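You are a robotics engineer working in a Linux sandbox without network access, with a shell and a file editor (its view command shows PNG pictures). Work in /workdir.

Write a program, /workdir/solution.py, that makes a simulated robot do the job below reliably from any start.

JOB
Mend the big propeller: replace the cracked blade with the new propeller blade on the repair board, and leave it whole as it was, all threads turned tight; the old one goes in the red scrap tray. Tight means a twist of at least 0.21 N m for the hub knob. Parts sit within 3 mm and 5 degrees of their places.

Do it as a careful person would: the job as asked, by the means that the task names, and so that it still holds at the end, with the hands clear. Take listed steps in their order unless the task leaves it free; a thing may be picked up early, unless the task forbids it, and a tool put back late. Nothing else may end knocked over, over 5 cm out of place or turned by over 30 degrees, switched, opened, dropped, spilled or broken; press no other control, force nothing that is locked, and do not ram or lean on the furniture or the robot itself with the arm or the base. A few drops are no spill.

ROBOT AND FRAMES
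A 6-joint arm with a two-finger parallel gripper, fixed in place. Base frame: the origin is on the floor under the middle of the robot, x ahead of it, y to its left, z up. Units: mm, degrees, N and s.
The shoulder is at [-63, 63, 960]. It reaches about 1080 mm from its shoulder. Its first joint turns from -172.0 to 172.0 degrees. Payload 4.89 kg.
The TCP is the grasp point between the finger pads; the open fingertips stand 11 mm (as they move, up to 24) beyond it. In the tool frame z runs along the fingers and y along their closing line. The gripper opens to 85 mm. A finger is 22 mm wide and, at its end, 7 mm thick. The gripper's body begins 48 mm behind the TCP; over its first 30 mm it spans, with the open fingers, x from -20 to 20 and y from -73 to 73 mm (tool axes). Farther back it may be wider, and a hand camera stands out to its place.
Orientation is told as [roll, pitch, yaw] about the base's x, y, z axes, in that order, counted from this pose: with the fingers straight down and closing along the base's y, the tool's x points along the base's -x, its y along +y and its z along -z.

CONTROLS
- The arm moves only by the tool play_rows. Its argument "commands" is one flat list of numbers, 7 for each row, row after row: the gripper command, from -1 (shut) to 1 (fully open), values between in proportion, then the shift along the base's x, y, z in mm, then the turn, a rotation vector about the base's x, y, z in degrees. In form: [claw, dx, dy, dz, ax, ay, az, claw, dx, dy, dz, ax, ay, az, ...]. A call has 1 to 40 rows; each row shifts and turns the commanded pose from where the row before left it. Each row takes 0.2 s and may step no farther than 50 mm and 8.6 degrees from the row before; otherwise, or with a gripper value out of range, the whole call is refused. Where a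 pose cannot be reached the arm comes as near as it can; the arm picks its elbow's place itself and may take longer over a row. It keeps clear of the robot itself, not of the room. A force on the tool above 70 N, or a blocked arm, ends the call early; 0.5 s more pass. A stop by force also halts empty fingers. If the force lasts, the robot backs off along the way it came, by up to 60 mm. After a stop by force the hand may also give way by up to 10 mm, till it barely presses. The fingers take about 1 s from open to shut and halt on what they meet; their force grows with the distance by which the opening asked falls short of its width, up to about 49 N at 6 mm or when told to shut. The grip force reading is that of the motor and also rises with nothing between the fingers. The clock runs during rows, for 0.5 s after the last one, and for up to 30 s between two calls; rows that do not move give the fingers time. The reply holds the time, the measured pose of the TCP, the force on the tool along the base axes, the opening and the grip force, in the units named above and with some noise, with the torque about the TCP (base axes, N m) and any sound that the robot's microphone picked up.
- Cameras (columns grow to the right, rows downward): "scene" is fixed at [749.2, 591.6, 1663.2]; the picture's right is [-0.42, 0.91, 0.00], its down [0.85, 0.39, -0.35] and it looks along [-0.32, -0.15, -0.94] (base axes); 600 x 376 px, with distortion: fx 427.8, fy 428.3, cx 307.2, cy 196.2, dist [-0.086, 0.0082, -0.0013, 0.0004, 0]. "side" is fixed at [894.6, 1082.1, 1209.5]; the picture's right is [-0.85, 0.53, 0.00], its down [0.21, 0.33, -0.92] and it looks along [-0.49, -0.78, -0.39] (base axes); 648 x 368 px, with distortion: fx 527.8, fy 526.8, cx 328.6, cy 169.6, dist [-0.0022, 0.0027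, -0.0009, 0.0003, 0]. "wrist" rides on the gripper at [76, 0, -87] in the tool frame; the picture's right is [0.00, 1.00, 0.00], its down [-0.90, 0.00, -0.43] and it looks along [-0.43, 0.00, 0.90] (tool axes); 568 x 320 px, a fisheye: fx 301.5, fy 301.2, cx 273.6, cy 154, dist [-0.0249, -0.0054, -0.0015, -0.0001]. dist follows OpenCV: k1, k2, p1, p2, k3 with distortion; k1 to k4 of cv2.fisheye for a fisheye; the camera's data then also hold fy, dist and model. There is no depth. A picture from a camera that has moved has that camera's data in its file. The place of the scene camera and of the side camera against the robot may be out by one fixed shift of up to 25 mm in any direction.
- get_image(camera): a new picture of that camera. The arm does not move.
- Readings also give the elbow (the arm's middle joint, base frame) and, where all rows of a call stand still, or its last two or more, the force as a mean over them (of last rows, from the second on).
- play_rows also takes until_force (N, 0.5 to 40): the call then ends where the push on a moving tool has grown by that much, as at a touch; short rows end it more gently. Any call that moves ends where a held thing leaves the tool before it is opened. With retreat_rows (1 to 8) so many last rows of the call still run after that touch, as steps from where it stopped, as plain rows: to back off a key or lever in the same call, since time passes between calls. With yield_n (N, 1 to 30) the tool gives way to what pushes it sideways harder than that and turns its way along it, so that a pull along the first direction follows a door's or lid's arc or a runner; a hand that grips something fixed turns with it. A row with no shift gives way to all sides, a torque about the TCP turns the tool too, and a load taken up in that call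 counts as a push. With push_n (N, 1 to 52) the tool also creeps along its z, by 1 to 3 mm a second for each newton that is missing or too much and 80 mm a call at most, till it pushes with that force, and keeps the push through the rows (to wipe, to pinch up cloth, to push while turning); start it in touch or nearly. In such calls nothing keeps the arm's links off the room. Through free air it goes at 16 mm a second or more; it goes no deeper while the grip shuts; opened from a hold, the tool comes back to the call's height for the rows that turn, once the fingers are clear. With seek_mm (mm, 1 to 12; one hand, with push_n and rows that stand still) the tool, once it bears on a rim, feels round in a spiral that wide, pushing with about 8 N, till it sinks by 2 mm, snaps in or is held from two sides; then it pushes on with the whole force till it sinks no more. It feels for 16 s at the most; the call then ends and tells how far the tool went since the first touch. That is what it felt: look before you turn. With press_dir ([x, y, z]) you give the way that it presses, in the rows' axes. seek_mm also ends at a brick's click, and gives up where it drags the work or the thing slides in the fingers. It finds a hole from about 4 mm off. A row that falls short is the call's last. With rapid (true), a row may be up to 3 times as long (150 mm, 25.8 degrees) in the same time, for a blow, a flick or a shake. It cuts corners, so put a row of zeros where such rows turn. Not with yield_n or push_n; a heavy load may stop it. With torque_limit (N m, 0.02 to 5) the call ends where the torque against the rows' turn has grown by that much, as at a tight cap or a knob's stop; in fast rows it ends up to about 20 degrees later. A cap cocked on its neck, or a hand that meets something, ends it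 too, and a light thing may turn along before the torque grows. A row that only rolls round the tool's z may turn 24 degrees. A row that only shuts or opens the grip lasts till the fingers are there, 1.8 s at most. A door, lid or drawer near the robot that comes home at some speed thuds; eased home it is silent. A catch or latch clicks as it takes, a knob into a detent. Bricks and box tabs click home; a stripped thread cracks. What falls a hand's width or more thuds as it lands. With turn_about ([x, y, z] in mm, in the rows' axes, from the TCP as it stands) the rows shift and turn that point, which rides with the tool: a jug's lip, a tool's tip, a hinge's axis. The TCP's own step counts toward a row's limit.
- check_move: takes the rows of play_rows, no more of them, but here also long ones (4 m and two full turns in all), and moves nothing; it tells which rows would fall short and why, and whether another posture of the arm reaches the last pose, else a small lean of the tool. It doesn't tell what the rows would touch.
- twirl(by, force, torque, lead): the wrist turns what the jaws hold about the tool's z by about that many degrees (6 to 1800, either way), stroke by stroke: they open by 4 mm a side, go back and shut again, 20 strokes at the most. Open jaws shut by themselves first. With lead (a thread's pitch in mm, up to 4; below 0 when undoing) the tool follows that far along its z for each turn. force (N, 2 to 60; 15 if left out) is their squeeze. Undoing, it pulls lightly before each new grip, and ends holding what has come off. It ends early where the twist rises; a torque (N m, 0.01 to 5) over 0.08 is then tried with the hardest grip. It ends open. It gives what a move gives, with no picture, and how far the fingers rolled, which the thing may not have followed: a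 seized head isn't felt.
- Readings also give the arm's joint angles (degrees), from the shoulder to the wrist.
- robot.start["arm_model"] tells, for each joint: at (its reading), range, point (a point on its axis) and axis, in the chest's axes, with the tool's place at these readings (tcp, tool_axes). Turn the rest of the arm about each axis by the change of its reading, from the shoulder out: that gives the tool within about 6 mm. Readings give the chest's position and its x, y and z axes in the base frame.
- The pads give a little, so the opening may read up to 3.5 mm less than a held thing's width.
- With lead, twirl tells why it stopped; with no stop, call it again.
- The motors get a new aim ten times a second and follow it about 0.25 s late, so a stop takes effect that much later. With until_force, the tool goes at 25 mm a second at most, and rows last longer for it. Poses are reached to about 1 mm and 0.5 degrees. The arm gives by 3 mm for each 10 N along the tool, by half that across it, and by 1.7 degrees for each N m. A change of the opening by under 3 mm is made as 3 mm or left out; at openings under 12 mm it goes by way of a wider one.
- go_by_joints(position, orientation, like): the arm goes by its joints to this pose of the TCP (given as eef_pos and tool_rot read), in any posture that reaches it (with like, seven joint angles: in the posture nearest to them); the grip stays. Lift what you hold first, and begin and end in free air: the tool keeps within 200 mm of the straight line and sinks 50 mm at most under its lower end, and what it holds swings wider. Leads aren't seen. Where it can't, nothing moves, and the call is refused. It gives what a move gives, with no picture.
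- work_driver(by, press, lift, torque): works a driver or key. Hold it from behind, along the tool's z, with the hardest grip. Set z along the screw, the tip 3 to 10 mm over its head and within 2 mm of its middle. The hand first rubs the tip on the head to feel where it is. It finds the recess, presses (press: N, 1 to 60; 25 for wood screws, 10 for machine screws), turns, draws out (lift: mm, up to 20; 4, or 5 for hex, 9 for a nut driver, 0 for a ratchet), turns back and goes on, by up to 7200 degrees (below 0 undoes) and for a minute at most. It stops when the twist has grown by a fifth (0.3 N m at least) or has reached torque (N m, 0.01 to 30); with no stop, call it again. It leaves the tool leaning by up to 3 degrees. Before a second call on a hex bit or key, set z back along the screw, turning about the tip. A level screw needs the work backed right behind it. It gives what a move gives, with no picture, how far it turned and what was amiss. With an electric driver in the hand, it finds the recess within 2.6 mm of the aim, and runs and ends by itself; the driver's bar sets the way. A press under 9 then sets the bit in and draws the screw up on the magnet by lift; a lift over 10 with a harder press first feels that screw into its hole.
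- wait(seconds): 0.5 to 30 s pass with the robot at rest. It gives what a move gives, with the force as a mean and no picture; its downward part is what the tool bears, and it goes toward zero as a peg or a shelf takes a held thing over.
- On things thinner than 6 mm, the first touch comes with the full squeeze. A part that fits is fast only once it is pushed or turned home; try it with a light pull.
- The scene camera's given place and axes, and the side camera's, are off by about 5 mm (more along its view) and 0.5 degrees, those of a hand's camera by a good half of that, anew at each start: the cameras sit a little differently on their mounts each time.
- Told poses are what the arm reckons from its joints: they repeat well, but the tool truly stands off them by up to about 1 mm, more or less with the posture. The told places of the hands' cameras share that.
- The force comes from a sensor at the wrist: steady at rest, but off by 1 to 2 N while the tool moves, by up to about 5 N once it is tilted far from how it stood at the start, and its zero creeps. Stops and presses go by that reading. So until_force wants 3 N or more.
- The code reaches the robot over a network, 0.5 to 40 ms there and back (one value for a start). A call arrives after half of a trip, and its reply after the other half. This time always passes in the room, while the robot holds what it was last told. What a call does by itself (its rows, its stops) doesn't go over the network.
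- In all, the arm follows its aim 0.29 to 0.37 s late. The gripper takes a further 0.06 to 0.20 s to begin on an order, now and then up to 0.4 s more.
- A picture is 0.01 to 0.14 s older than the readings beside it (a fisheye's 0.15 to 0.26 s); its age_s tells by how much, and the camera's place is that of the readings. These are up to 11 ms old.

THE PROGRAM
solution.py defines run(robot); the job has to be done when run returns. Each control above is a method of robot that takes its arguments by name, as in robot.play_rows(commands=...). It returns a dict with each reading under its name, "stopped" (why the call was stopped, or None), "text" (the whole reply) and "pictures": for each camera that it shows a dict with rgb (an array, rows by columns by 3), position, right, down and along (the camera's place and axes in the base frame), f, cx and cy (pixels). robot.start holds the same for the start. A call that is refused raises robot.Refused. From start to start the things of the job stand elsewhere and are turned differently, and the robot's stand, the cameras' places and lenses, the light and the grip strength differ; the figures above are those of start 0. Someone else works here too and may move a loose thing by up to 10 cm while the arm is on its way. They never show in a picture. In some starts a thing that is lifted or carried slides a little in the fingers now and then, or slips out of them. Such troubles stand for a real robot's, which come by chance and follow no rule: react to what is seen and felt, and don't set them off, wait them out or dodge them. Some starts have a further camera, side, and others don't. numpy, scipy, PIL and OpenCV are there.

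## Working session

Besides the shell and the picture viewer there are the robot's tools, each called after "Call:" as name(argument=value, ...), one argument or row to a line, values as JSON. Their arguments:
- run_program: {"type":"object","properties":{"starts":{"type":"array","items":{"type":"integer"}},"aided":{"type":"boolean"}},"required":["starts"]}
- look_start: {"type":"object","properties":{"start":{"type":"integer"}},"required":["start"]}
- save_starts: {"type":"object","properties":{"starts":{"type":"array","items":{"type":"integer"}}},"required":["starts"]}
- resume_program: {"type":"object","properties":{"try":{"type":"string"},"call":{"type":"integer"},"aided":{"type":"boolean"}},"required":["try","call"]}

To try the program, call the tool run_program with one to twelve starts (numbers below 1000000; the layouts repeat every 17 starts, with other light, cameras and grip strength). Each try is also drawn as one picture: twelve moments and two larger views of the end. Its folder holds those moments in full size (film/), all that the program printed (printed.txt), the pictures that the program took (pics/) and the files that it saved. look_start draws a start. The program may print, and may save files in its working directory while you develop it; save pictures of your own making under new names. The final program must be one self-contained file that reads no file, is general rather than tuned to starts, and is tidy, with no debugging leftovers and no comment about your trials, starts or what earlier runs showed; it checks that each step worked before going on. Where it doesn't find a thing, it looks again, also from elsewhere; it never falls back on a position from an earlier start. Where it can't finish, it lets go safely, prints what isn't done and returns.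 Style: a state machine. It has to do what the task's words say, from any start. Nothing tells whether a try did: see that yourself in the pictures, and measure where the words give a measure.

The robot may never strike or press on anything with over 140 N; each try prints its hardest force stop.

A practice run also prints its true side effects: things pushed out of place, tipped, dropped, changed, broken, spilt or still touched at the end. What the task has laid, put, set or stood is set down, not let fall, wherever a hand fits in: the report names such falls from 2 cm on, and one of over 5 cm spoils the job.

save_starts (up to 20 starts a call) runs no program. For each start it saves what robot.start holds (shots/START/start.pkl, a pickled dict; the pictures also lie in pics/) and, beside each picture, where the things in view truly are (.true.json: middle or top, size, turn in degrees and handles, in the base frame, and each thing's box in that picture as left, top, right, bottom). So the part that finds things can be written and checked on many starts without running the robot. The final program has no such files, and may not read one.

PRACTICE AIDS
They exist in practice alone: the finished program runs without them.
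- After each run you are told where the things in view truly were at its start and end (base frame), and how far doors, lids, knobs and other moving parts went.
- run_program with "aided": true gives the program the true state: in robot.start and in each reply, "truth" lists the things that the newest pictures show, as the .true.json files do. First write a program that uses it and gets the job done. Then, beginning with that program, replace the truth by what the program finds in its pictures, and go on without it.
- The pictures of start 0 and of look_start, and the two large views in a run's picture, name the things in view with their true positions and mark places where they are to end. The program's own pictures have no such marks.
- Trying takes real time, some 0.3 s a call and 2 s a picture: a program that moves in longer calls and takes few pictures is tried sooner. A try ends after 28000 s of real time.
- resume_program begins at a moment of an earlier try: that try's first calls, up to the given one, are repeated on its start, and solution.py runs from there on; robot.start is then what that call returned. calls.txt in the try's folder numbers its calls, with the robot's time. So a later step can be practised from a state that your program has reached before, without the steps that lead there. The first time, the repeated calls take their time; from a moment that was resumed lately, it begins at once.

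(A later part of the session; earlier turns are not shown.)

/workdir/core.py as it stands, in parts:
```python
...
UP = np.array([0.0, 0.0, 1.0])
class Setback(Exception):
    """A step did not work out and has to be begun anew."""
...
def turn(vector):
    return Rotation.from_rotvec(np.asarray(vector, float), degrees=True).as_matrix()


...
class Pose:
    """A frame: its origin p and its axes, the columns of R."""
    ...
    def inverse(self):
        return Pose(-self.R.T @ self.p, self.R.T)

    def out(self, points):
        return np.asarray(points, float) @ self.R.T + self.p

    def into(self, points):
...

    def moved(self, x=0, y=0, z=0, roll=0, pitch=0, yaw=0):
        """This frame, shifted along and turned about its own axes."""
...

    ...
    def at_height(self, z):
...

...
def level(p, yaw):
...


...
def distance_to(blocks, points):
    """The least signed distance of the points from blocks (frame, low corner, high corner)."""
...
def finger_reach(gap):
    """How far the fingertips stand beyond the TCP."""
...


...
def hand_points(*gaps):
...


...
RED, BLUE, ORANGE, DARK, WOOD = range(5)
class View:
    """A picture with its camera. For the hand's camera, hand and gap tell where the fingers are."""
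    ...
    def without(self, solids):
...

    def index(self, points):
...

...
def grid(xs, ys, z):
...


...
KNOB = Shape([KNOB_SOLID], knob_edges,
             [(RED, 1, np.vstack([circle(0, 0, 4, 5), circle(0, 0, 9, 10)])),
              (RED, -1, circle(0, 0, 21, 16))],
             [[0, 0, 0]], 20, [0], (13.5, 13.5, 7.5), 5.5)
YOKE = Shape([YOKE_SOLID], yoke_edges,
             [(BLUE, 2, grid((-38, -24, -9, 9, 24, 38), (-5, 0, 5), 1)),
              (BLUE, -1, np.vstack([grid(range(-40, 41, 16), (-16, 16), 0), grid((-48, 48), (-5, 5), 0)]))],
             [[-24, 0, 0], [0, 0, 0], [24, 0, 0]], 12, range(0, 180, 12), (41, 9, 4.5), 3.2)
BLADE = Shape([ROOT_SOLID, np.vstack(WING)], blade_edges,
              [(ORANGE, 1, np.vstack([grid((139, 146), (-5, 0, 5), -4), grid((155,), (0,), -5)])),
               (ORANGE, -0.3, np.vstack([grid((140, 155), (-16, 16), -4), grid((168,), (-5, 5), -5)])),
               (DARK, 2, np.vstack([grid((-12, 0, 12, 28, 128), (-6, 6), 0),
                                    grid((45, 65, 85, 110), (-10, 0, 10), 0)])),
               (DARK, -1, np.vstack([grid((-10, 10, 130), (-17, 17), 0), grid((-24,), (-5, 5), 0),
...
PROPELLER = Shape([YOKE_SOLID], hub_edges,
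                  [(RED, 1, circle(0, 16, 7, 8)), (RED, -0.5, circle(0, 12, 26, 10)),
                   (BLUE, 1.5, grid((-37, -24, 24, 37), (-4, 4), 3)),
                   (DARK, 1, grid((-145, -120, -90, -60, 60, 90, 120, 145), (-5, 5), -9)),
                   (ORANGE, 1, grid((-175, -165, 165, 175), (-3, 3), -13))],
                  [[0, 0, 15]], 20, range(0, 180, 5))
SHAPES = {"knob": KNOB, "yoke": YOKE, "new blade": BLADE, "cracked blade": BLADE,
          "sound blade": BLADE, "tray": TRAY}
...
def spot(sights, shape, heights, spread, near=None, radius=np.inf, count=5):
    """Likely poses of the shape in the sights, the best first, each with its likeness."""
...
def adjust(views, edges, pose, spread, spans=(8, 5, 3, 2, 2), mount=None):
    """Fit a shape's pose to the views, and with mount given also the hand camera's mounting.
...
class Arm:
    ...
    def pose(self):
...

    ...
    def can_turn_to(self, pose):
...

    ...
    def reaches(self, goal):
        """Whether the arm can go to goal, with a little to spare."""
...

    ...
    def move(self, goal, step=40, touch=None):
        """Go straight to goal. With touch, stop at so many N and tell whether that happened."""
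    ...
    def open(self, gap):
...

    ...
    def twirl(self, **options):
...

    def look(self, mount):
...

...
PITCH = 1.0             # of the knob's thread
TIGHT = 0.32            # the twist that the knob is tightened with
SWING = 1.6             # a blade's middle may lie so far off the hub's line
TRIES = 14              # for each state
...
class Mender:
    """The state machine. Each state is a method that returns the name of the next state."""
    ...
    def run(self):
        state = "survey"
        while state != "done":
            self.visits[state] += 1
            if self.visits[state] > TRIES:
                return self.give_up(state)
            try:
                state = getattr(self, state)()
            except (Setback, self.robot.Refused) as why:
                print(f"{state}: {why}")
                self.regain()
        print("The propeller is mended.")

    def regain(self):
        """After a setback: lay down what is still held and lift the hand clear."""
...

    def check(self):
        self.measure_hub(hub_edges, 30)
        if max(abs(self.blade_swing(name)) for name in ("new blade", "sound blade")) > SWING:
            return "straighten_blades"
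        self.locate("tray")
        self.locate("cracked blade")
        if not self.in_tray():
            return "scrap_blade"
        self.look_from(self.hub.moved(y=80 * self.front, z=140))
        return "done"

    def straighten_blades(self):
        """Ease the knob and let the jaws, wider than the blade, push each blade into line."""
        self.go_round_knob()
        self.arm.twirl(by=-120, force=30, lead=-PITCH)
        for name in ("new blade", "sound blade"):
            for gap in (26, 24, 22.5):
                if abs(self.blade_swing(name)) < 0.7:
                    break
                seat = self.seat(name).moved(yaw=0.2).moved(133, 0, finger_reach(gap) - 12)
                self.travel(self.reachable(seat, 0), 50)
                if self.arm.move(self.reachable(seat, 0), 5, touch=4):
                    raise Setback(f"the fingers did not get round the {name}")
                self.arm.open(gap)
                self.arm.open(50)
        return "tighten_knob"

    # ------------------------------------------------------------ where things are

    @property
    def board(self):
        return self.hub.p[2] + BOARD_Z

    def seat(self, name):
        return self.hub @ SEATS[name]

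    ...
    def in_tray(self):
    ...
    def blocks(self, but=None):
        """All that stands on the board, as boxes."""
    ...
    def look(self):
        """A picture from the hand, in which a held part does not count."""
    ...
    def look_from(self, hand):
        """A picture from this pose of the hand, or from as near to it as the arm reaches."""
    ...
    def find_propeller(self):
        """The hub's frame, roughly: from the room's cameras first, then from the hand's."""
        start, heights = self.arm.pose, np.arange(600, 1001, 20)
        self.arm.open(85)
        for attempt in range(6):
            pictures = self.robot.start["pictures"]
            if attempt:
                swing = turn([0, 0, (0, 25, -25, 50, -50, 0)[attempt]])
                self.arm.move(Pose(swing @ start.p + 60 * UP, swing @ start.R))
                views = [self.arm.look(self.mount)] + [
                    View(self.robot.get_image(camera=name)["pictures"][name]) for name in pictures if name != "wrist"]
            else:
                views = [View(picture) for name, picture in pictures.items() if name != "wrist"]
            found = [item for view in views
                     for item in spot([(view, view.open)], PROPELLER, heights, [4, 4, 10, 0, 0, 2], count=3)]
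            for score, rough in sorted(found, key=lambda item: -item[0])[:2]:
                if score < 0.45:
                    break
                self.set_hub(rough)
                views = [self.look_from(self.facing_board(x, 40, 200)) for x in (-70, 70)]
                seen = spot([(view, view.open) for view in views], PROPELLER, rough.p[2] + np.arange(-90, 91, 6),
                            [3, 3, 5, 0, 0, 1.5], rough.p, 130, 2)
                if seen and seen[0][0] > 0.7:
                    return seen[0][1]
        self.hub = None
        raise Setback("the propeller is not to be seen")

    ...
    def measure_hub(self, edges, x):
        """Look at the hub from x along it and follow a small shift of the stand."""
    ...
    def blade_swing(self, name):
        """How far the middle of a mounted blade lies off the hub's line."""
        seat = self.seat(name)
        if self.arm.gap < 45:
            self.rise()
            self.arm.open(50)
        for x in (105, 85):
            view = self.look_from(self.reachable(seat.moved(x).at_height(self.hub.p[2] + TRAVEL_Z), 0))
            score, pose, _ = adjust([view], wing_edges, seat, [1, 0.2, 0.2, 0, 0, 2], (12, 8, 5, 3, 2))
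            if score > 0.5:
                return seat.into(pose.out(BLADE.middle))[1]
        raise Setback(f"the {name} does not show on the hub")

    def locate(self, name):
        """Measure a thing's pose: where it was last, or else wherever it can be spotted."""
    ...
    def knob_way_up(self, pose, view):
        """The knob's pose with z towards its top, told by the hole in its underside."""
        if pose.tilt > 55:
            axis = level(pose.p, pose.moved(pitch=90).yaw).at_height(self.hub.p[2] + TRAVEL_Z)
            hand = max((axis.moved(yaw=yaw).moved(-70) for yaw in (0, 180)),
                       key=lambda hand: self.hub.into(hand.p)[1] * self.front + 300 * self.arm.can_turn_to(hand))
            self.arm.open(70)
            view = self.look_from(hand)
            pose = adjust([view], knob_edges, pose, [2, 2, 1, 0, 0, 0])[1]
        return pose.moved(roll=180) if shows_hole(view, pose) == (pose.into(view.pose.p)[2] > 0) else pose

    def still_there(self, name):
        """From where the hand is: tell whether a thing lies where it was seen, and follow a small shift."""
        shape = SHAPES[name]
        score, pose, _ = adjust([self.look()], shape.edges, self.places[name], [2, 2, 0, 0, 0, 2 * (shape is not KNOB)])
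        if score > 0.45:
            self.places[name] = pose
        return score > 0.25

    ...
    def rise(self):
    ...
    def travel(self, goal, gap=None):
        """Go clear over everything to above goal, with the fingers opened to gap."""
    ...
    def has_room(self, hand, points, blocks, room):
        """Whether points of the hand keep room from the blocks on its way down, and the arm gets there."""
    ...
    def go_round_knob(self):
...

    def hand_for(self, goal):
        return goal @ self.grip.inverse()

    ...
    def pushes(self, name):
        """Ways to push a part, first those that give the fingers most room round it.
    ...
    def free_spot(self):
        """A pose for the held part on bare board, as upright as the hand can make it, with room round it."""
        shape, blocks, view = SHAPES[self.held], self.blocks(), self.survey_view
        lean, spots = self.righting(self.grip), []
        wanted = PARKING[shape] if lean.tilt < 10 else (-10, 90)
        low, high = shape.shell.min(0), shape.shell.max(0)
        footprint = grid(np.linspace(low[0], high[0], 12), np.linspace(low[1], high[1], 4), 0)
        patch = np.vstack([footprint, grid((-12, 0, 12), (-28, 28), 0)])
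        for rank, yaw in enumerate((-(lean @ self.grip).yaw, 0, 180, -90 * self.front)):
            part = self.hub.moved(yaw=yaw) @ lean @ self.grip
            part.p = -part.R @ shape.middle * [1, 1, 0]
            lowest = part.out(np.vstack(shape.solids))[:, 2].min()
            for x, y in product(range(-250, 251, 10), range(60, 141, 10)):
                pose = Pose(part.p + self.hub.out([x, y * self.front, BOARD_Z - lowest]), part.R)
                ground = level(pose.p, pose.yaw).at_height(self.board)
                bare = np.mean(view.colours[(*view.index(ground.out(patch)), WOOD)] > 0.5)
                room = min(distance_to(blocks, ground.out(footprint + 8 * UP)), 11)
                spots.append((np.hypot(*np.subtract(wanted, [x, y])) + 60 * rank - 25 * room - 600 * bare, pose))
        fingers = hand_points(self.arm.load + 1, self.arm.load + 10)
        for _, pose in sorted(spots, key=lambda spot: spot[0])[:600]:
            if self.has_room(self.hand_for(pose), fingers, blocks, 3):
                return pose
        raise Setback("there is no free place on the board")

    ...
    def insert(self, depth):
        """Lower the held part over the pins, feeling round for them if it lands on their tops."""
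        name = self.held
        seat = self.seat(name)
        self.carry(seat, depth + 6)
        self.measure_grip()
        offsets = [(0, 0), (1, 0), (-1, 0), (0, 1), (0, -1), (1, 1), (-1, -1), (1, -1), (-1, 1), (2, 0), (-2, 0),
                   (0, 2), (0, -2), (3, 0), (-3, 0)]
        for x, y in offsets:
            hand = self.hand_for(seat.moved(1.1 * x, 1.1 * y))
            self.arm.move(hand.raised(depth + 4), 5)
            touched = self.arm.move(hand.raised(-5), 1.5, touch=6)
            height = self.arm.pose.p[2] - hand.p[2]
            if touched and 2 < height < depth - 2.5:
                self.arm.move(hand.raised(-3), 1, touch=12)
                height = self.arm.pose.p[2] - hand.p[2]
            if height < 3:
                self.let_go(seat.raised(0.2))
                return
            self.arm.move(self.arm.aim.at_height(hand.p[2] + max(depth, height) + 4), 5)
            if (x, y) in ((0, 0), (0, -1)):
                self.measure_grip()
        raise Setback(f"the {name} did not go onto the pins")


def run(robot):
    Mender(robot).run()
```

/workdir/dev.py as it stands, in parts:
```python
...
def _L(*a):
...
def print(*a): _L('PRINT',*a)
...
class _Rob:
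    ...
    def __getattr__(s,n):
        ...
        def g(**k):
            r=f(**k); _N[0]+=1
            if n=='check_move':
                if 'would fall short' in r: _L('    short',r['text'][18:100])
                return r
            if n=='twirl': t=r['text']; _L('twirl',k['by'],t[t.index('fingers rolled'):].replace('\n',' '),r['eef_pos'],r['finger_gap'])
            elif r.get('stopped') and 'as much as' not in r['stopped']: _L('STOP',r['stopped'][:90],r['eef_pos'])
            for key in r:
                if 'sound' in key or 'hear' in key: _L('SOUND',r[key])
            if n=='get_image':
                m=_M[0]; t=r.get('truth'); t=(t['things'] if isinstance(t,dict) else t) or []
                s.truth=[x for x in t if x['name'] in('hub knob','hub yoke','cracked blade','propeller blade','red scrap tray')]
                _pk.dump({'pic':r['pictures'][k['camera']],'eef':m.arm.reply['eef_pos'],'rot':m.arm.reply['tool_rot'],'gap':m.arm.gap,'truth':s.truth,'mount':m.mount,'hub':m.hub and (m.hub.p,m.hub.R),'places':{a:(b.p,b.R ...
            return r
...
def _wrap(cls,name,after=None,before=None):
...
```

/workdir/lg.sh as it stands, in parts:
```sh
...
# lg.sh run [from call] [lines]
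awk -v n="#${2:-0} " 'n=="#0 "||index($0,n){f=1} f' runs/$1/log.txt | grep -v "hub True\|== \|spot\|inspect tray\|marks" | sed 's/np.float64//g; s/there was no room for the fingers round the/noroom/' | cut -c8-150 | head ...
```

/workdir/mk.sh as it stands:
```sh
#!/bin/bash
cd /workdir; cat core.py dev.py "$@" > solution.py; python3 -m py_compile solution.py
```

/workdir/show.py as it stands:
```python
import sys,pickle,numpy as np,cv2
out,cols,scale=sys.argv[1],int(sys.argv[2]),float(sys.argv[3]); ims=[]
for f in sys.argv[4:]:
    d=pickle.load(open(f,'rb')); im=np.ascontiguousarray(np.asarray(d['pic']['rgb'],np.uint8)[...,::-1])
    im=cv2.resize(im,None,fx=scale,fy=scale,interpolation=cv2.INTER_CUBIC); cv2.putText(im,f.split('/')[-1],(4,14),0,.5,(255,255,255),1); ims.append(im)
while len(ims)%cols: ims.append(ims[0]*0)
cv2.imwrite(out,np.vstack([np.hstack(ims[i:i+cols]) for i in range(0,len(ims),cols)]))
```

```bash
cd /workdir && cp core.py core_v5.py && python3 - <<'EOF'
s=open('core.py').read()
old=s[s.index('    def check(self):'):s.index('    # ------------------------------------------------------------ where things are')]
new='''    def check(self):
        self.measure_hub(hub_edges, 30)
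        swing = max(abs(self.blade_swing(name)) for name in ("new blade", "sound blade"))
        if swing > SWING and self.visits["straighten_blades"] < 4:
            return "straighten_blades"
        self.locate("tray")
        self.locate("cracked blade")
        if not self.in_tray():
            return "scrap_blade"
        self.look_from(self.hub.moved(y=80 * self.front, z=140))
        print("The propeller is mended." if swing < 3 else f"Not done: a blade stays {swing:.1f} mm out of line.")
        return "done"

    def straighten_blades(self):
        """Ease the knob and bring the blades into line. The knob is tightened again in any case."""
        self.go_round_knob()
        self.arm.twirl(by=-120, force=30, lead=-PITCH)
        for name in ("new blade", "sound blade"):
            try:
                self.straighten(name)
            except Setback as why:
                print(f"straighten_blades: {why}")
                self.regain()
        return "tighten_knob"

'''
s=s.replace(old,new)
s=s.replace('''                self.regain()
        print("The propeller is mended.")
''','''                self.regain()
''')
s=s.replace('''    def hand_for(self, goal):''','''    def round_blade(self, name):
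        """A hand pose with the fingers on both sides of a mounted blade's tip, leaning if it is far."""
        for lean, yaw in product((0, 12, 24, 36), (0, 180)):
            tips = self.seat(name).moved(yaw=0.2).moved(133 + 0.2 * lean, 0, -12, pitch=-lean)
            hand = tips.moved(z=finger_reach(24), yaw=yaw)
            if self.has_room(hand, hand_points(24, 50), self.blocks(but=name), 3) and self.arm.reaches(hand):
                return hand
        raise Setback(f"the fingers cannot get round the {name}")

    def hand_for(self, goal):''')
s=s.replace('''        raise Setback(f"the {name} did not go onto the pins")
''','''        raise Setback(f"the {name} did not go onto the pins")

    def straighten(self, name):
        """Let the jaws, a little wider than the blade, push it into line."""
        for gap in (26, 24, 22.5):
            if abs(self.blade_swing(name)) < 0.7:
                return
            hand = self.round_blade(name)
            self.travel(hand, 50)
            if self.arm.move(hand, 5, touch=4):
                raise Setback(f"the fingers did not get round the {name}")
            self.arm.open(gap)
            self.arm.open(50)
''')
s=s.replace("SWING = 1.6  ","SWING = 1.4  ")
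s=s.replace('''            if score > 0.5:
                return seat.into(pose.out(BLADE.middle))[1]''','''            if score > 0.45:
                return seat.into(pose.out(BLADE.middle))[1]''')
open('core.py','w').write(s)
EOF
cat > skew.py <<'EOF'


# ================= practice: skew a blade before the knob goes on
_R=np.random.default_rng(); _SK=[True]; _fk=Mender.fit_knob
_wrap(Mender,'round_blade',lambda s,r,*a:_L('  swing round',s.hub.inverse()@r))
def _skew(s):
    if _SK[0]:
        _SK[0]=False
        name='new blade'; side=1 if s.robot.start['eef_pos'][0]%2<.5 else -1
        _L('SKEW',name,side)
        hand=s.round_blade(name); hand.p=hand.p+7*side*s.hub.R[:,1]
        s.travel(hand,50); s.arm.move(hand,5,touch=4); s.arm.open(24); s.arm.open(50); s.rise()
        s.blade_swing(name)
    return _fk(s)
Mender.fit_knob=_skew
EOF
./mk.sh skew.py; python3 -m pyflakes core.py 2>&1 | head; awk 'length>110' core.py | wc -l; awk 'length>120' core.py | wc -l; python3 show.py v/a.png 2 1 runs/026_start44/i324.pkl runs/026_start44/i328.pkl
```

```text
python3.13: No module named pyflakes
18
3
```

View /workdir/v/a.png

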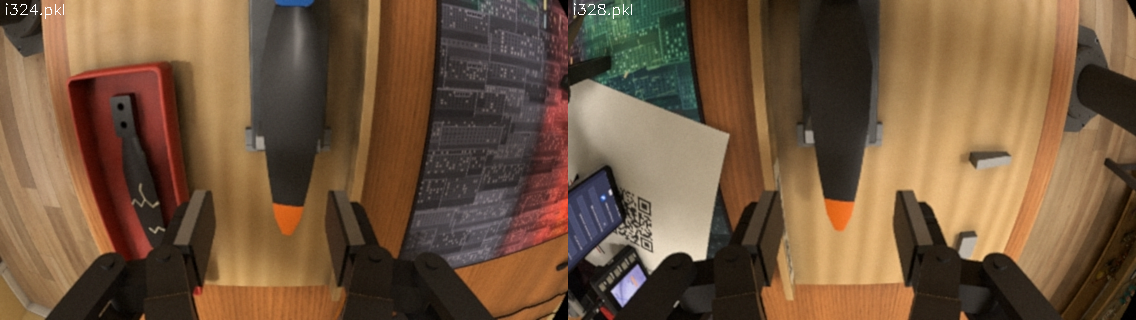

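```bash
cd /workdir && awk 'length>110{print NR": "$0}' core.py; python3 - <<'EOF'
import ast,re,collections
s=open('core.py').read(); t=ast.parse(s)
names=collections.Counter(re.findall(r'[A-Za-z_]\w*',s))
for n in ast.walk(t):
    if isinstance(n,(ast.FunctionDef,ast.ClassDef)) and names[n.name]<2: print('unused',n.name)
    if isinstance(n,ast.Name) and isinstance(n.ctx,ast.Store) and names[n.id]<2: print('unused',n.id)
    if isinstance(n,ast.Attribute) and isinstance(n.ctx,ast.Store) and len(re.findall(r'\.'+n.attr+r'\b',s))<2: print('unused attr',n.attr)
for f in ast.walk(t):
    if isinstance(f,ast.FunctionDef):
        loads={n.id for n in ast.walk(f) if isinstance(n,ast.Name) and isinstance(n.ctx,ast.Load)}
        for n in ast.walk(f):
            if isinstance(n,ast.Name) and isinstance(n.ctx,ast.Store) and n.id not in loads and n.id!='_': print(f.name,'local',n.id)
        for a in f.args.args:
            if a.arg not in loads: print(f.name,'arg',a.arg)
EOF
```

```text
395:               (RED, -1, np.vstack([grid(range(-90, 91, 36), (-54, 54), 12), grid((-121, 121), (-25, 0, 25), 12)]))],
596:         count = 1 + int(np.ceil(max(1, np.linalg.norm(goal.p - self.aim.p) / step, np.abs(end - start).sum() / swing)))
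864:         print("The propeller is mended." if swing < 3 else f"Not done: a blade stays {swing:.1f} mm out of line.")
933:             view.open = view.without([(view.hand @ self.grip).out(solid) for solid in SHAPES[self.held].solids])
969:                     View(self.robot.get_image(camera=name)["pictures"][name]) for name in pictures if name != "wrist"]
979:                 seen = spot([(view, view.open) for view in views], PROPELLER, rough.p[2] + np.arange(-90, 91, 6),
1008:         score, pose, mount = adjust(views, hub_edges, self.hub, [10, 10, height_spread, 0, 0, 3], spans, self.mount)
1098:             flat_score, flat, _ = adjust(views, shape.edges, level(pose.p, pose.yaw), [2, 2, 2, 0, 0, 2], (4, 3, 2))
1108:                        key=lambda hand: self.hub.into(hand.p)[1] * self.front + 300 * self.arm.can_turn_to(hand))
1117:         score, pose, _ = adjust([self.look()], shape.edges, self.places[name], [2, 2, 0, 0, 0, 2 * (shape is not KNOB)])
1154:         spread = {YOKE: [2, 0.5, 2, 0, 3, 0.3], KNOB: [1.5, 0.5, 1.5, 0, 0, 0], BLADE: [1, 0.5, 0.7, 0, 2, 0]}[shape]
1240:             for roll, shift, pitch, lift in product({0, -lean * (abs(lean) > 5)}, shifts, (0, 14, -14, 28, -28, 42), (0, 2)):
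1288:         for (face, shift), lean, aside, yaw in product(self.pushes(name), (0, 20), (0, 4, -4, 8, -8), (90, -90, 0, 180)):
1295:             if (all(distance_to(blocks, Pose(p, hand.R).out(points)) > 1.5 for p in np.linspace(start, end, 8))
1379:                 legs.insert(0, Pose(self.hub.out([x, 70 * self.front, 0]), turn(-12 * self.front * blade * UP) @ near.R))
1427:                 spots.append((np.hypot(*np.subtract(wanted, [x, y])) + 60 * rank - 25 * room - 600 * bare, pose))
1440:             self.fixed.append((level(goal.p, self.hub.yaw).at_height(self.board), [-30, -30, 0], [30, 30, 25]))
1458:         offsets = [(0, 0), (1, 0), (-1, 0), (0, 1), (0, -1), (1, 1), (-1, -1), (1, -1), (-1, 1), (2, 0), (-2, 0),
unused __matmul__
```

```bash
cd /workdir && python3 - <<'EOF'
s=open('core.py').read()
def R(a,b):
    global s
    assert s.count(a)==1,a
    s=s.replace(a,b)
R('''(RED, -1, np.vstack([grid(range(-90, 91, 36), (-54, 54), 12), grid((-121, 121), (-25, 0, 25), 12)]))],''',
  '''(RED, -1, np.vstack([grid(range(-90, 91, 36), (-54, 54), 12),
                                   grid((-121, 121), (-25, 0, 25), 12)]))],''')
R('''        count = 1 + int(np.ceil(max(1, np.linalg.norm(goal.p - self.aim.p) / step, np.abs(end - start).sum() / swing)))
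''','''        steps = max(1, np.linalg.norm(goal.p - self.aim.p) / step, np.abs(end - start).sum() / swing)
        count = 1 + int(np.ceil(steps))
''')
R('''f"Not done: a blade stays {swing:.1f} mm out of line.")''','''f"Not done: a blade is {swing:.1f} mm out of line.")''')
R('''            view.open = view.without([(view.hand @ self.grip).out(solid) for solid in SHAPES[self.held].solids])
''','''            part = view.hand @ self.grip
            view.open = view.without([part.out(solid) for solid in SHAPES[self.held].solids])
''')
R('''        start, heights = self.arm.pose, np.arange(600, 1001, 20)
''','''        start, heights, pictures = self.arm.pose, np.arange(600, 1001, 20), self.robot.start["pictures"]
        cameras = [name for name in pictures if name != "wrist"]
''')
R('''            pictures = self.robot.start["pictures"]
            if attempt:''','''            if attempt:''')
R('''View(self.robot.get_image(camera=name)["pictures"][name]) for name in pictures if name != "wrist"]''','''View(self.robot.get_image(camera=name)["pictures"][name]) for name in cameras]''')
R('''[View(picture) for name, picture in pictures.items() if name != "wrist"]''','''[View(pictures[name]) for name in cameras]''')
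R('''                seen = spot([(view, view.open) for view in views], PROPELLER, rough.p[2] + np.arange(-90, 91, 6),
                            [3, 3, 5, 0, 0, 1.5], rough.p, 130, 2)''','''                seen = spot([(view, view.open) for view in views], PROPELLER,
                            rough.p[2] + np.arange(-90, 91, 6), [3, 3, 5, 0, 0, 1.5], rough.p, 130, 2)''')
R('''        score, pose, mount = adjust(views, hub_edges, self.hub, [10, 10, height_spread, 0, 0, 3], spans, self.mount)
''','''        spread = [10, 10, height_spread, 0, 0, 3]
        score, pose, mount = adjust(views, hub_edges, self.hub, spread, spans, self.mount)
''')
R('''            flat_score, flat, _ = adjust(views, shape.edges, level(pose.p, pose.yaw), [2, 2, 2, 0, 0, 2], (4, 3, 2))
''','''            flat = level(pose.p, pose.yaw)
            flat_score, flat, _ = adjust(views, shape.edges, flat, [2, 2, 2, 0, 0, 2], (4, 3, 2))
''')
R('''            hand = max((axis.moved(yaw=yaw).moved(-70) for yaw in (0, 180)),
                       key=lambda hand: self.hub.into(hand.p)[1] * self.front + 300 * self.arm.can_turn_to(hand))
''','''            hand = max((axis.moved(yaw=yaw).moved(-70) for yaw in (0, 180)),
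                       key=lambda end: (self.arm.can_turn_to(end), self.hub.into(end.p)[1] * self.front))
''')
R('''        score, pose, _ = adjust([self.look()], shape.edges, self.places[name], [2, 2, 0, 0, 0, 2 * (shape is not KNOB)])
''','''        spread = [2, 2, 0, 0, 0, 0 if shape is KNOB else 2]
        score, pose, _ = adjust([self.look()], shape.edges, self.places[name], spread)
''')
R('''        spread = {YOKE: [2, 0.5, 2, 0, 3, 0.3], KNOB: [1.5, 0.5, 1.5, 0, 0, 0], BLADE: [1, 0.5, 0.7, 0, 2, 0]}[shape]
''','''        spread = {YOKE: [2, 0.5, 2, 0, 3, 0.3], KNOB: [1.5, 0.5, 1.5, 0, 0, 0],
                  BLADE: [1, 0.5, 0.7, 0, 2, 0]}[shape]
''')
R('''            for roll, shift, pitch, lift in product({0, -lean * (abs(lean) > 5)}, shifts, (0, 14, -14, 28, -28, 42), (0, 2)):
''','''            rolls = (0, -lean) if abs(lean) > 5 else (0,)
            for roll, shift, pitch, lift in product(rolls, shifts, (0, 14, -14, 28, -28, 42), (0, 2)):
''')
R('''        for (face, shift), lean, aside, yaw in product(self.pushes(name), (0, 20), (0, 4, -4, 8, -8), (90, -90, 0, 180)):
''','''        ways = product(self.pushes(name), (0, 20), (0, 4, -4, 8, -8), (90, -90, 0, 180))
        for (face, shift), lean, aside, yaw in ways:
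''')
R('''            if (all(distance_to(blocks, Pose(p, hand.R).out(points)) > 1.5 for p in np.linspace(start, end, 8))
                    and self.has_room(hand, points, blocks, 1.5)):''','''            passed = (Pose(p, hand.R).out(points) for p in np.linspace(start, end, 8))
            if (all(distance_to(blocks, shifted) > 1.5 for shifted in passed)
                    and self.has_room(hand, points, blocks, 1.5)):''')
R('''                legs.insert(0, Pose(self.hub.out([x, 70 * self.front, 0]), turn(-12 * self.front * blade * UP) @ near.R))
''','''                axes = turn(-12 * self.front * UP) @ near.R if blade else near.R
                legs.insert(0, Pose(self.hub.out([x, 70 * self.front, 0]), axes))
''')
R('''                spots.append((np.hypot(*np.subtract(wanted, [x, y])) + 60 * rank - 25 * room - 600 * bare, pose))
''','''                cost = np.hypot(*np.subtract(wanted, [x, y])) + 60 * rank - 25 * room - 600 * bare
                spots.append((cost, pose))
''')
R('''sorted(spots, key=lambda spot: spot[0])''','''sorted(spots, key=lambda item: item[0])''')
R('''            self.fixed.append((level(goal.p, self.hub.yaw).at_height(self.board), [-30, -30, 0], [30, 30, 25]))
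''','''            taken = level(goal.p, self.hub.yaw).at_height(self.board)
            self.fixed.append((taken, [-30, -30, 0], [30, 30, 25]))
''')
R('''        offsets = [(0, 0), (1, 0), (-1, 0), (0, 1), (0, -1), (1, 1), (-1, -1), (1, -1), (-1, 1), (2, 0), (-2, 0),
                   (0, 2), (0, -2), (3, 0), (-3, 0)]''','''        offsets = [(0, 0), (1, 0), (-1, 0), (0, 1), (0, -1), (1, 1), (-1, -1), (1, -1), (-1, 1),
                   (2, 0), (-2, 0), (0, 2), (0, -2), (3, 0), (-3, 0)]''')
open('core.py','w').write(s)
EOF
awk 'length>110{print NR": "$0}' core.py; cat >> skew.py <<'EOF'
EOF
./mk.sh skew.py; python3 t10.py 2>&1 | tail -8
```

```text
866:         print("The propeller is mended." if swing < 3 else f"Not done: a blade is {swing:.1f} mm out of line.")
025_start36 yoke 0 [0 0 0|0 0 0] ([0 0 21|0 0 0], 34) 0.0
025_start36 cracked blade 0 [25 -0 -8|0 0 0] ([25 -0 13|0 0 0], 34) 0.0
025_start36 new blade 0 [-244 -120 -43|-0 -0 -0] ([-244 -120 -22|-0 -0 -0], 34) 0.0
025_start36 yoke 0 [-30 -140 -55|-0 -0 -0] ([-30 -140 -34|-0 -0 -0], 34) 0.0
025_start36 knob 0 [39 -140 -51|0 -0 0] ([39 -140 -33|0 -0 0], 43) 0.1
024_start33 cracked blade 0 [59 -50 -53|-0 -0 -5] ([59 -50 -31|-0 -0 -5], 28) 0.9
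024_start33 cracked blade 1 [59 -50 -53|-0 -0 -5] None 1.6
024_start33 cracked blade 2 [59 -50 -53|-0 -0 -5] None 1.6
```

Call:
run_program(
  starts=[61,54,56,78],
  aided=true,
)

```text
start 61: the program ran to its end; ended at 875 s after 449 calls; force stops 0; side effects: none; picture: runs/027_start61/film.png
truly, at the start (base frame, mm): propeller blade middle [705.0, 603.0, 812.0], turned 135.0 degrees; propeller blade middle [567.0, 571.0, 778.0], turned -45.0 degrees; hub yoke middle [774.0, 534.0, 820.0], turned -45.0 degrees; hub knob middle [774.0, 534.0, 832.0], turned -45.0 degrees; cracked blade middle [843.0, 465.0, 812.0], turned -45.0 degrees; scrap top [817.0, 322.0, 766.0], turned -45.0 degrees
truly, at the end (base frame, mm): propeller blade middle [706.0, 603.0, 812.0], turned 134.0 degrees; propeller blade middle [843.0, 465.0, 812.0], turned -45.0 degrees; hub yoke middle [774.0, 534.0, 820.0], turned -45.0 degrees; hub knob middle [774.0, 534.0, 832.0], turned -138.0 degrees; cracked blade middle [817.0, 320.0, 772.0], turned -45.0 degrees; scrap top [817.0, 322.0, 766.0], turned -45.0 degrees; propeller stand middle [774.0, 534.0, 797.0], turned -45.0 degrees; repair board middle [732.0, 491.0, 767.0], turned -45.0 degrees; red scrap tray middle [817.0, 322.0, 775.0], turned -45.0 degrees; lock nut middle [857.0, 708.0, 877.0], turned -45.0 degrees; aisle side propeller middle [842.0, 715.0, 870.0], turned -45.0 degrees; aisle side small motor middle [857.0, 708.0, 857.0], turned to 0.0 degrees (shut 0.0, open 360.0); lock nut middle [1054.0, 655.0, 877.0], turned -45.0 degrees; outer propeller middle [1054.0, 639.0, 870.0], turned -45.0 degrees; outer small motor middle [1054.0, 655.0, 857.0], turned to -0.0 degrees (shut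 0.0, open 360.0); phone middle [818.0, 851.0, 828.0], turned -48.0 degrees
truly, parts that move: aisle side small motor turns from 0 (shut) to 360 (open) degrees: 0 at the start, 0 to 0 on the way, 0 at the end; outer small motor turns from 0 (shut) to 360 (open) degrees: -0 at the start, -0 to -0 on the way, -0 at the end; battery strap turns from 0 (shut) to 150 (open) degrees: -0 at the start, -0 to -0 on the way, -0 at the end; receiver record button slides from 0 (shut) to 1 (open) mm: -0 at the start, -0 to -0 on the way, -0 at the end; phone power button slides from 0 (shut) to 1 (open) mm: -0 at the start, -0 to -0 on the way, -0 at the end; aisle side heavy motor turns from 0 (shut) to 360 (open) degrees: 0 at the start, 0 to 0 on the way, 0 at the end; inner whip aerial turns from 0 (shut) to 75 (open) degrees: -0 at the start, -0 to -0 on the way, -0 at the end; receiver band button slides from 0 (shut) to 1 (open) mm: -0 at the start, -0 to -0 on the way, -0 at the end

start 54: the program ran to its end; ended at 874 s after 440 calls; force stops 0; side effects: none; picture: runs/027_start54/film.png
truly, at the start (base frame, mm): propeller blade middle [705.0, 603.0, 812.0], turned 135.0 degrees; propeller blade middle [567.0, 571.0, 778.0], turned -45.0 degrees; hub yoke middle [774.0, 534.0, 820.0], turned -45.0 degrees; hub knob middle [774.0, 534.0, 832.0], turned -45.0 degrees; cracked blade middle [843.0, 465.0, 812.0], turned -45.0 degrees; scrap top [817.0, 322.0, 766.0], turned -45.0 degrees
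truly, at the end (base frame, mm): propeller blade middle [705.0, 603.0, 812.0], turned 135.0 degrees; propeller blade middle [842.0, 465.0, 812.0], turned -45.0 degrees; hub yoke middle [774.0, 534.0, 820.0], turned -45.0 degrees; hub knob middle [774.0, 534.0, 832.0], turned -149.0 degrees; cracked blade middle [817.0, 322.0, 772.0], turned -45.0 degrees; scrap top [817.0, 322.0, 766.0], turned -45.0 degrees; propeller stand middle [774.0, 534.0, 797.0], turned -45.0 degrees; repair board middle [732.0, 492.0, 767.0], turned -45.0 degrees; red scrap tray middle [817.0, 322.0, 775.0], turned -45.0 degrees; lock nut middle [857.0, 708.0, 877.0], turned -45.0 degrees; aisle side propeller middle [841.0, 715.0, 870.0], turned -45.0 degrees; aisle side small motor middle [857.0, 708.0, 857.0], turned to 0.0 degrees (shut 0.0, open 360.0); lock nut middle [1054.0, 655.0, 877.0], turned -45.0 degrees; outer propeller middle [1054.0, 640.0, 870.0], turned -45.0 degrees; outer small motor middle [1054.0, 655.0, 857.0], turned to -0.0 degrees (shut 0.0, open 360.0); phone middle [817.0, 852.0, 828.0], turned -48.0 degrees
truly, parts that move: aisle side small motor turns from 0 (shut) to 360 (open) degrees: 0 at the start, 0 to 0 on the way, 0 at the end; outer small motor turns from 0 (shut) to 360 (open) degrees: -0 at the start, -0 to -0 on the way, -0 at the end; battery strap turns from 0 (shut) to 150 (open) degrees: -0 at the start, -0 to -0 on the way, -0 at the end; receiver power button slides from 0 (shut) to 1 (open) mm: -0 at the start, -0 to -0 on the way, -0 at the end; receiver search button slides from 0 (shut) to 1 (open) mm: -0 at the start, -0 to -0 on the way, -0 at the end; receiver band button slides from 0 (shut) to 1 (open) mm: -0 at the start, -0 to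 -0 on the way, -0 at the end; phone power button slides from 0 (shut) to 1 (open) mm: -0 at the start, -0 to -0 on the way, -0 at the end; aisle side heavy motor turns from 0 (shut) to 360 (open) degrees: 0 at the start, 0 to 0 on the way, 0 at the end

start 56: the program ran to its end; ended at 888 s after 434 calls; force stops 0; side effects: none; picture: runs/027_start56/film.png
truly, at the start (base frame, mm): propeller blade middle [635.0, 674.0, 812.0], turned 135.0 degrees; propeller blade middle [497.0, 642.0, 778.0], turned -45.0 degrees; hub yoke middle [704.0, 605.0, 820.0], turned -45.0 degrees; hub knob middle [704.0, 605.0, 832.0], turned -45.0 degrees; cracked blade middle [773.0, 536.0, 812.0], turned -45.0 degrees; scrap top [746.0, 392.0, 766.0], turned -45.0 degrees
truly, at the end (base frame, mm): propeller blade middle [635.0, 674.0, 812.0], turned 135.0 degrees; propeller blade middle [772.0, 535.0, 812.0], turned -45.0 degrees; hub yoke middle [704.0, 604.0, 820.0], turned -45.0 degrees; hub knob middle [704.0, 605.0, 832.0], turned -144.0 degrees; cracked blade middle [748.0, 390.0, 772.0], turned -45.0 degrees; scrap top [746.0, 392.0, 766.0], turned -45.0 degrees; propeller stand middle [704.0, 605.0, 797.0], turned -45.0 degrees; repair board middle [661.0, 562.0, 767.0], turned -45.0 degrees; red scrap tray middle [746.0, 392.0, 775.0], turned -45.0 degrees; lock nut middle [787.0, 778.0, 877.0], turned -45.0 degrees; aisle side propeller middle [771.0, 785.0, 870.0], turned -45.0 degrees; aisle side small motor middle [787.0, 778.0, 857.0], turned to 0.0 degrees (shut 0.0, open 360.0); lock nut middle [984.0, 726.0, 877.0], turned -45.0 degrees; outer propeller middle [983.0, 710.0, 870.0], turned -45.0 degrees; outer small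 motor middle [984.0, 726.0, 857.0], turned to -0.0 degrees (shut 0.0, open 360.0); phone middle [747.0, 922.0, 828.0], turned -48.0 degrees
truly, parts that move: aisle side small motor turns from 0 (shut) to 360 (open) degrees: 0 at the start, 0 to 0 on the way, 0 at the end; outer small motor turns from 0 (shut) to 360 (open) degrees: -0 at the start, -0 to -0 on the way, -0 at the end; battery strap turns from 0 (shut) to 150 (open) degrees: -0 at the start, -0 to -0 on the way, -0 at the end; phone stand turns from 0 (shut) to 44 (open) degrees: 44 at the start, 44 to 44 on the way, 44 at the end; receiver power button slides from 0 (shut) to 1 (open) mm: -0 at the start, -0 to -0 on the way, -0 at the end; phone power button slides from 0 (shut) to 1 (open) mm: -0 at the start, -0 to -0 on the way, -0 at the end; aisle side heavy motor turns from 0 (shut) to 360 (open) degrees: 0 at the start, 0 to 0 on the way, 0 at the end; receiver record button slides from 0 (shut) to 1 (open) mm: -0 at the start, -0 to -0 on the way, -0 at the end

start 78: the program ran to its end; ended at 881 s after 433 calls; force stops 0; side effects: none; picture: runs/027_start78/film.png
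truly, at the start (base frame, mm): propeller blade middle [705.0, 603.0, 812.0], turned 135.0 degrees; propeller blade middle [567.0, 571.0, 778.0], turned -45.0 degrees; hub yoke middle [774.0, 534.0, 820.0], turned -45.0 degrees; hub knob middle [774.0, 534.0, 832.0], turned -45.0 degrees; cracked blade middle [843.0, 465.0, 812.0], turned -45.0 degrees; scrap top [817.0, 322.0, 766.0], turned -45.0 degrees; red scrap tray middle [817.0, 322.0, 775.0], turned -45.0 degrees
truly, at the end (base frame, mm): propeller blade middle [706.0, 603.0, 812.0], turned 134.0 degrees; propeller blade middle [842.0, 465.0, 812.0], turned -45.0 degrees; hub yoke middle [774.0, 533.0, 820.0], turned -45.0 degrees; hub knob middle [774.0, 534.0, 832.0], turned -151.0 degrees; cracked blade middle [817.0, 321.0, 772.0], turned -45.0 degrees; scrap top [817.0, 322.0, 766.0], turned -45.0 degrees; propeller stand middle [774.0, 534.0, 797.0], turned -45.0 degrees; repair board middle [732.0, 492.0, 767.0], turned -45.0 degrees; red scrap tray middle [817.0, 322.0, 775.0], turned -45.0 degrees; lock nut middle [857.0, 708.0, 877.0], turned -45.0 degrees; aisle side propeller middle [841.0, 715.0, 870.0], turned -45.0 degrees; aisle side small motor middle [857.0, 708.0, 857.0], turned to 0.0 degrees (shut 0.0, open 360.0); lock nut middle [1054.0, 655.0, 877.0], turned -45.0 degrees; outer propeller middle [1054.0, 640.0, 870.0], turned -45.0 degrees; outer small motor middle [1054.0, 655.0, 857.0], turned to -0.0 degrees (shut 0.0, open 360.0); phone middle [817.0, 852.0, 828.0], turned -48.0 degrees
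truly, parts that move: aisle side small motor turns from 0 (shut) to 360 (open) degrees: 0 at the start, 0 to 0 on the way, 0 at the end; outer small motor turns from 0 (shut) to 360 (open) degrees: -0 at the start, -0 to -0 on the way, -0 at the end; battery strap turns from 0 (shut) to 150 (open) degrees: -0 at the start, -0 to -0 on the way, -0 at the end; phone power button slides from 0 (shut) to 1 (open) mm: -0 at the start, -0 to -0 on the way, -0 at the end; inner whip aerial turns from 0 (shut) to 75 (open) degrees: -0 at the start, -0 to -0 on the way, -0 at the end; aisle side heavy motor turns from 0 (shut) to 360 (open) degrees: 0 at the start, 0 to 0 on the way, 0 at the end; receiver record button slides from 0 (shut) to 1 (open) mm: -0 at the start, -0 to -0 on the way, -0 at the end; receiver channel button slides from 0 (shut) to 1 (open) mm: -0 at the start, -0 to -0 on the way, -0 at the end
```

```bash
cd /workdir; for r in runs/027_*; do echo "--- $r"; grep -h "PRINT\|STOP\|SOUND" $r/log.txt | grep -v "torque\|come off" | cut -c1-130; awk '/SKEW/{f=1} f' $r/log.txt | grep "swing\|torque\| top " | sed 's/np.float64//g; s/fingers rolled//; s/stopped: the twist.*for//' | cut -c8-90 | tr '\n' ';' | sed 's/  */ /g; s/swing//g'; echo; done
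```

```text
--- runs/027_start54
 874.0 #440 PRINT The propeller is mended.
#261  round [155.5 0.5 2.7|-0.0 -12.0 0.2];#272  new blade [0.7] -4.15;#308 twirl 900 : 282.0 strokes: 4 [774.1, 533.8, 852.3] 40.7;#323 top 839.90;#333  new blade [0.65] -4.26;#337  sound blade [0.64] -0.14;#348  new blade [0.66] -4.08;#352  round [155.5 0.5 2.7|0.0 -12.0 0.2];#363  new blade [0.63] -0.9;#367  round [155.5 0.5 2.7|0.0 -12.0 0.2];#378  new blade [0.63] -0.03;#382  sound blade [0.64] -0.17;#395 twirl 900 : 119.0 strokes: 3 [774.1, 533.6, 849.8] 41.8;#410 top 839.90;#420  new blade [0.61] -0.34;#424  sound blade [0.63] -0.17;
--- runs/027_start56
 888.1 #434 PRINT The propeller is mended.
#265  round [158.0 0.5 3.2|0.0 0.0 0.2];#275  new blade [0.8] -3.9;#311 twirl 900 : 270.0 strokes: 4 [703.7, 604.4, 850.2] 40.8;#326 top 839.80;#335  new blade [0.8] -3.49;#339  sound blade [0.65] 0.59;#349  new blade [0.77] -3.55;#351  round [158.0 0.5 3.2|0.0 0.0 0.2];#361  new blade [0.79] -1.02;#363  round [158.0 0.5 3.2|0.0 0.0 0.2];#373  new blade [0.76] -0.14;#377  sound blade [0.66] 0.65;#390 twirl 900 : 102.0 strokes: 3 [703.9, 604.6, 851.6] 41.6;#405 top 840.00;#414  new blade [0.76] -0.12;#418  sound blade [0.64] -0.33;
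--- runs/027_start61
 875.4 #449 PRINT The propeller is mended.
#270  round [155.5 0.5 2.7|-0.0 -12.0 0.2];#281  new blade [0.7] -3.98;#317 twirl 900 : 261.0 strokes: 4 [774.1, 533.6, 850.9] 40.9;#332 top 839.50;#342  new blade [0.69] -3.29;#346  sound blade [0.62] 0.03;#357  new blade [0.67] -3.31;#361  round [155.5 0.5 2.7|-0.0 -12.0 0.2];#372  new blade [0.7] -1.17;#376  round [155.5 0.5 2.7|-0.0 -12.0 0.2];#387  new blade [0.68] -0.21;#391  sound blade [0.62] 0.06;#404 twirl 900 : 107.0 strokes: 3 [774.4, 533.6, 850.5] 42.0;#419 top 839.40;#429  new blade [0.69] -0.03;#433  sound blade [0.64] -0.18;
--- runs/027_start78
 881.2 #433 PRINT The propeller is mended.
#269  round [155.5 0.5 2.7|-0.0 -12.0 0.2];#280  new blade [0.69] -3.94;#316 twirl 900 : 261.0 strokes: 4 [775.2, 533.6, 854.4] 40.9;#331 top 839.90;#341  new blade [0.65] -3.86;#345  sound blade [0.65] 0.33;#356  new blade [0.73] -3.84;#360  round [155.5 0.5 2.7|-0.0 -12.0 0.2];#371  new blade [0.69] -0.59;#375  sound blade [0.65] 0.3;#388 twirl 900 : 118.0 strokes: 3 [775.2, 533.2, 850.9] 41.9;#403 top 839.70;#413  new blade [0.67] -0.33;#417  sound blade [0.65] -0.23;
```

View /workdir/runs/027_start61/film.png

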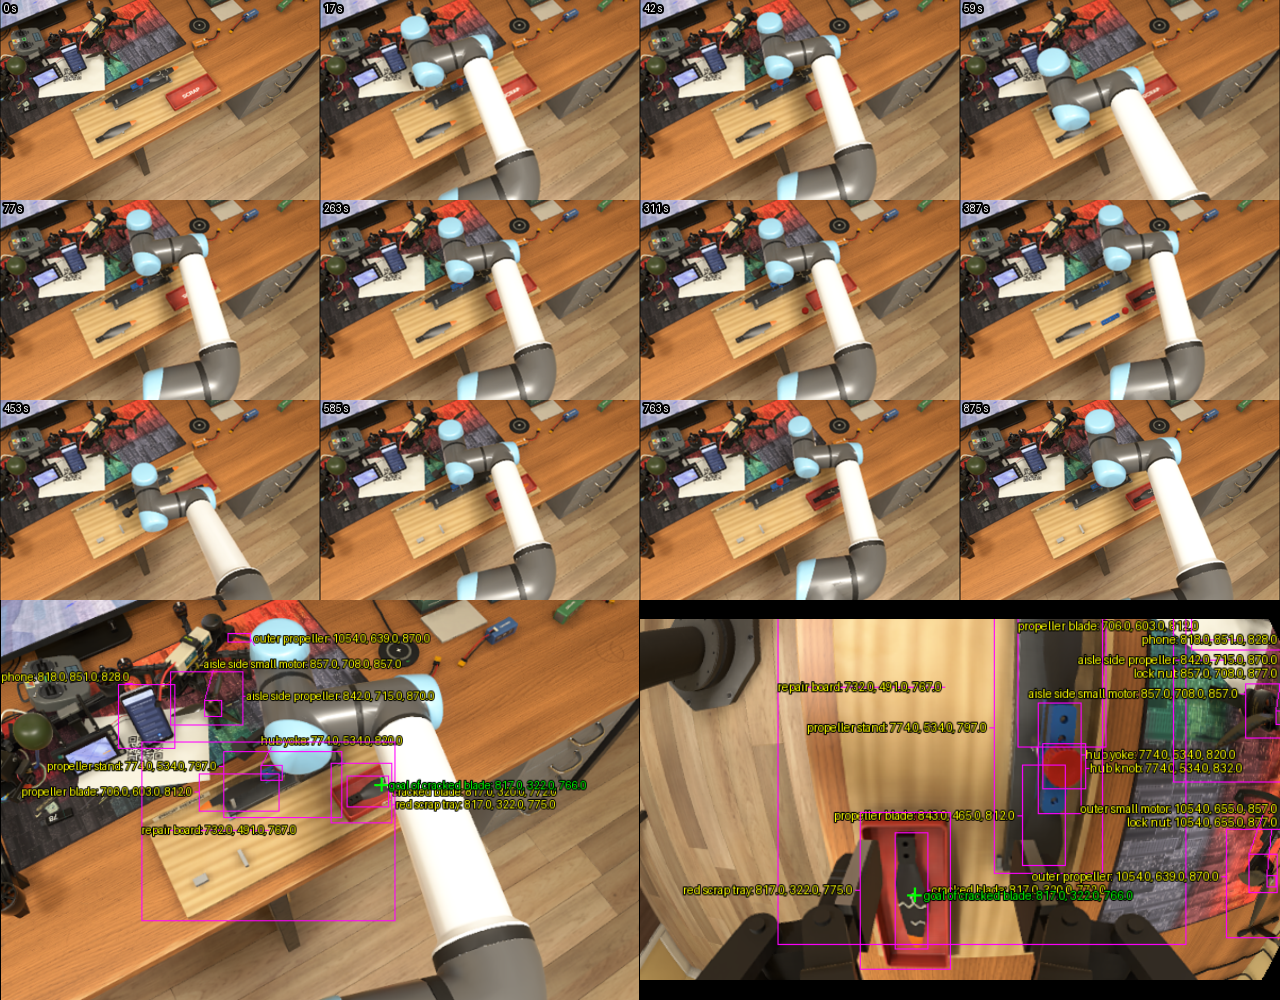

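```bash
cd /workdir && python3 - <<'EOF'
s=open('core.py').read()
a='''        print("The propeller is mended." if swing < 3 else f"Not done: a blade is {swing:.1f} mm out of line.")
'''
assert a in s
s=s.replace(a,'''        print("The propeller is mended." if swing < 3 else "Not done: a blade stays out of line.")
''')
open('core.py','w').write(s)
EOF
cp core.py solution.py; cp core.py core_v6.py; python3 -m py_compile solution.py; grep -n "open(\|truth\|pickle" solution.py | grep -v "arm.open\|def open"; python3 -c "print([(s,s%17) for s in range(1701,1713)])"
```

```text
[(1701, 1), (1702, 2), (1703, 3), (1704, 4), (1705, 5), (1706, 6), (1707, 7), (1708, 8), (1709, 9), (1710, 10), (1711, 11), (1712, 12)]
```

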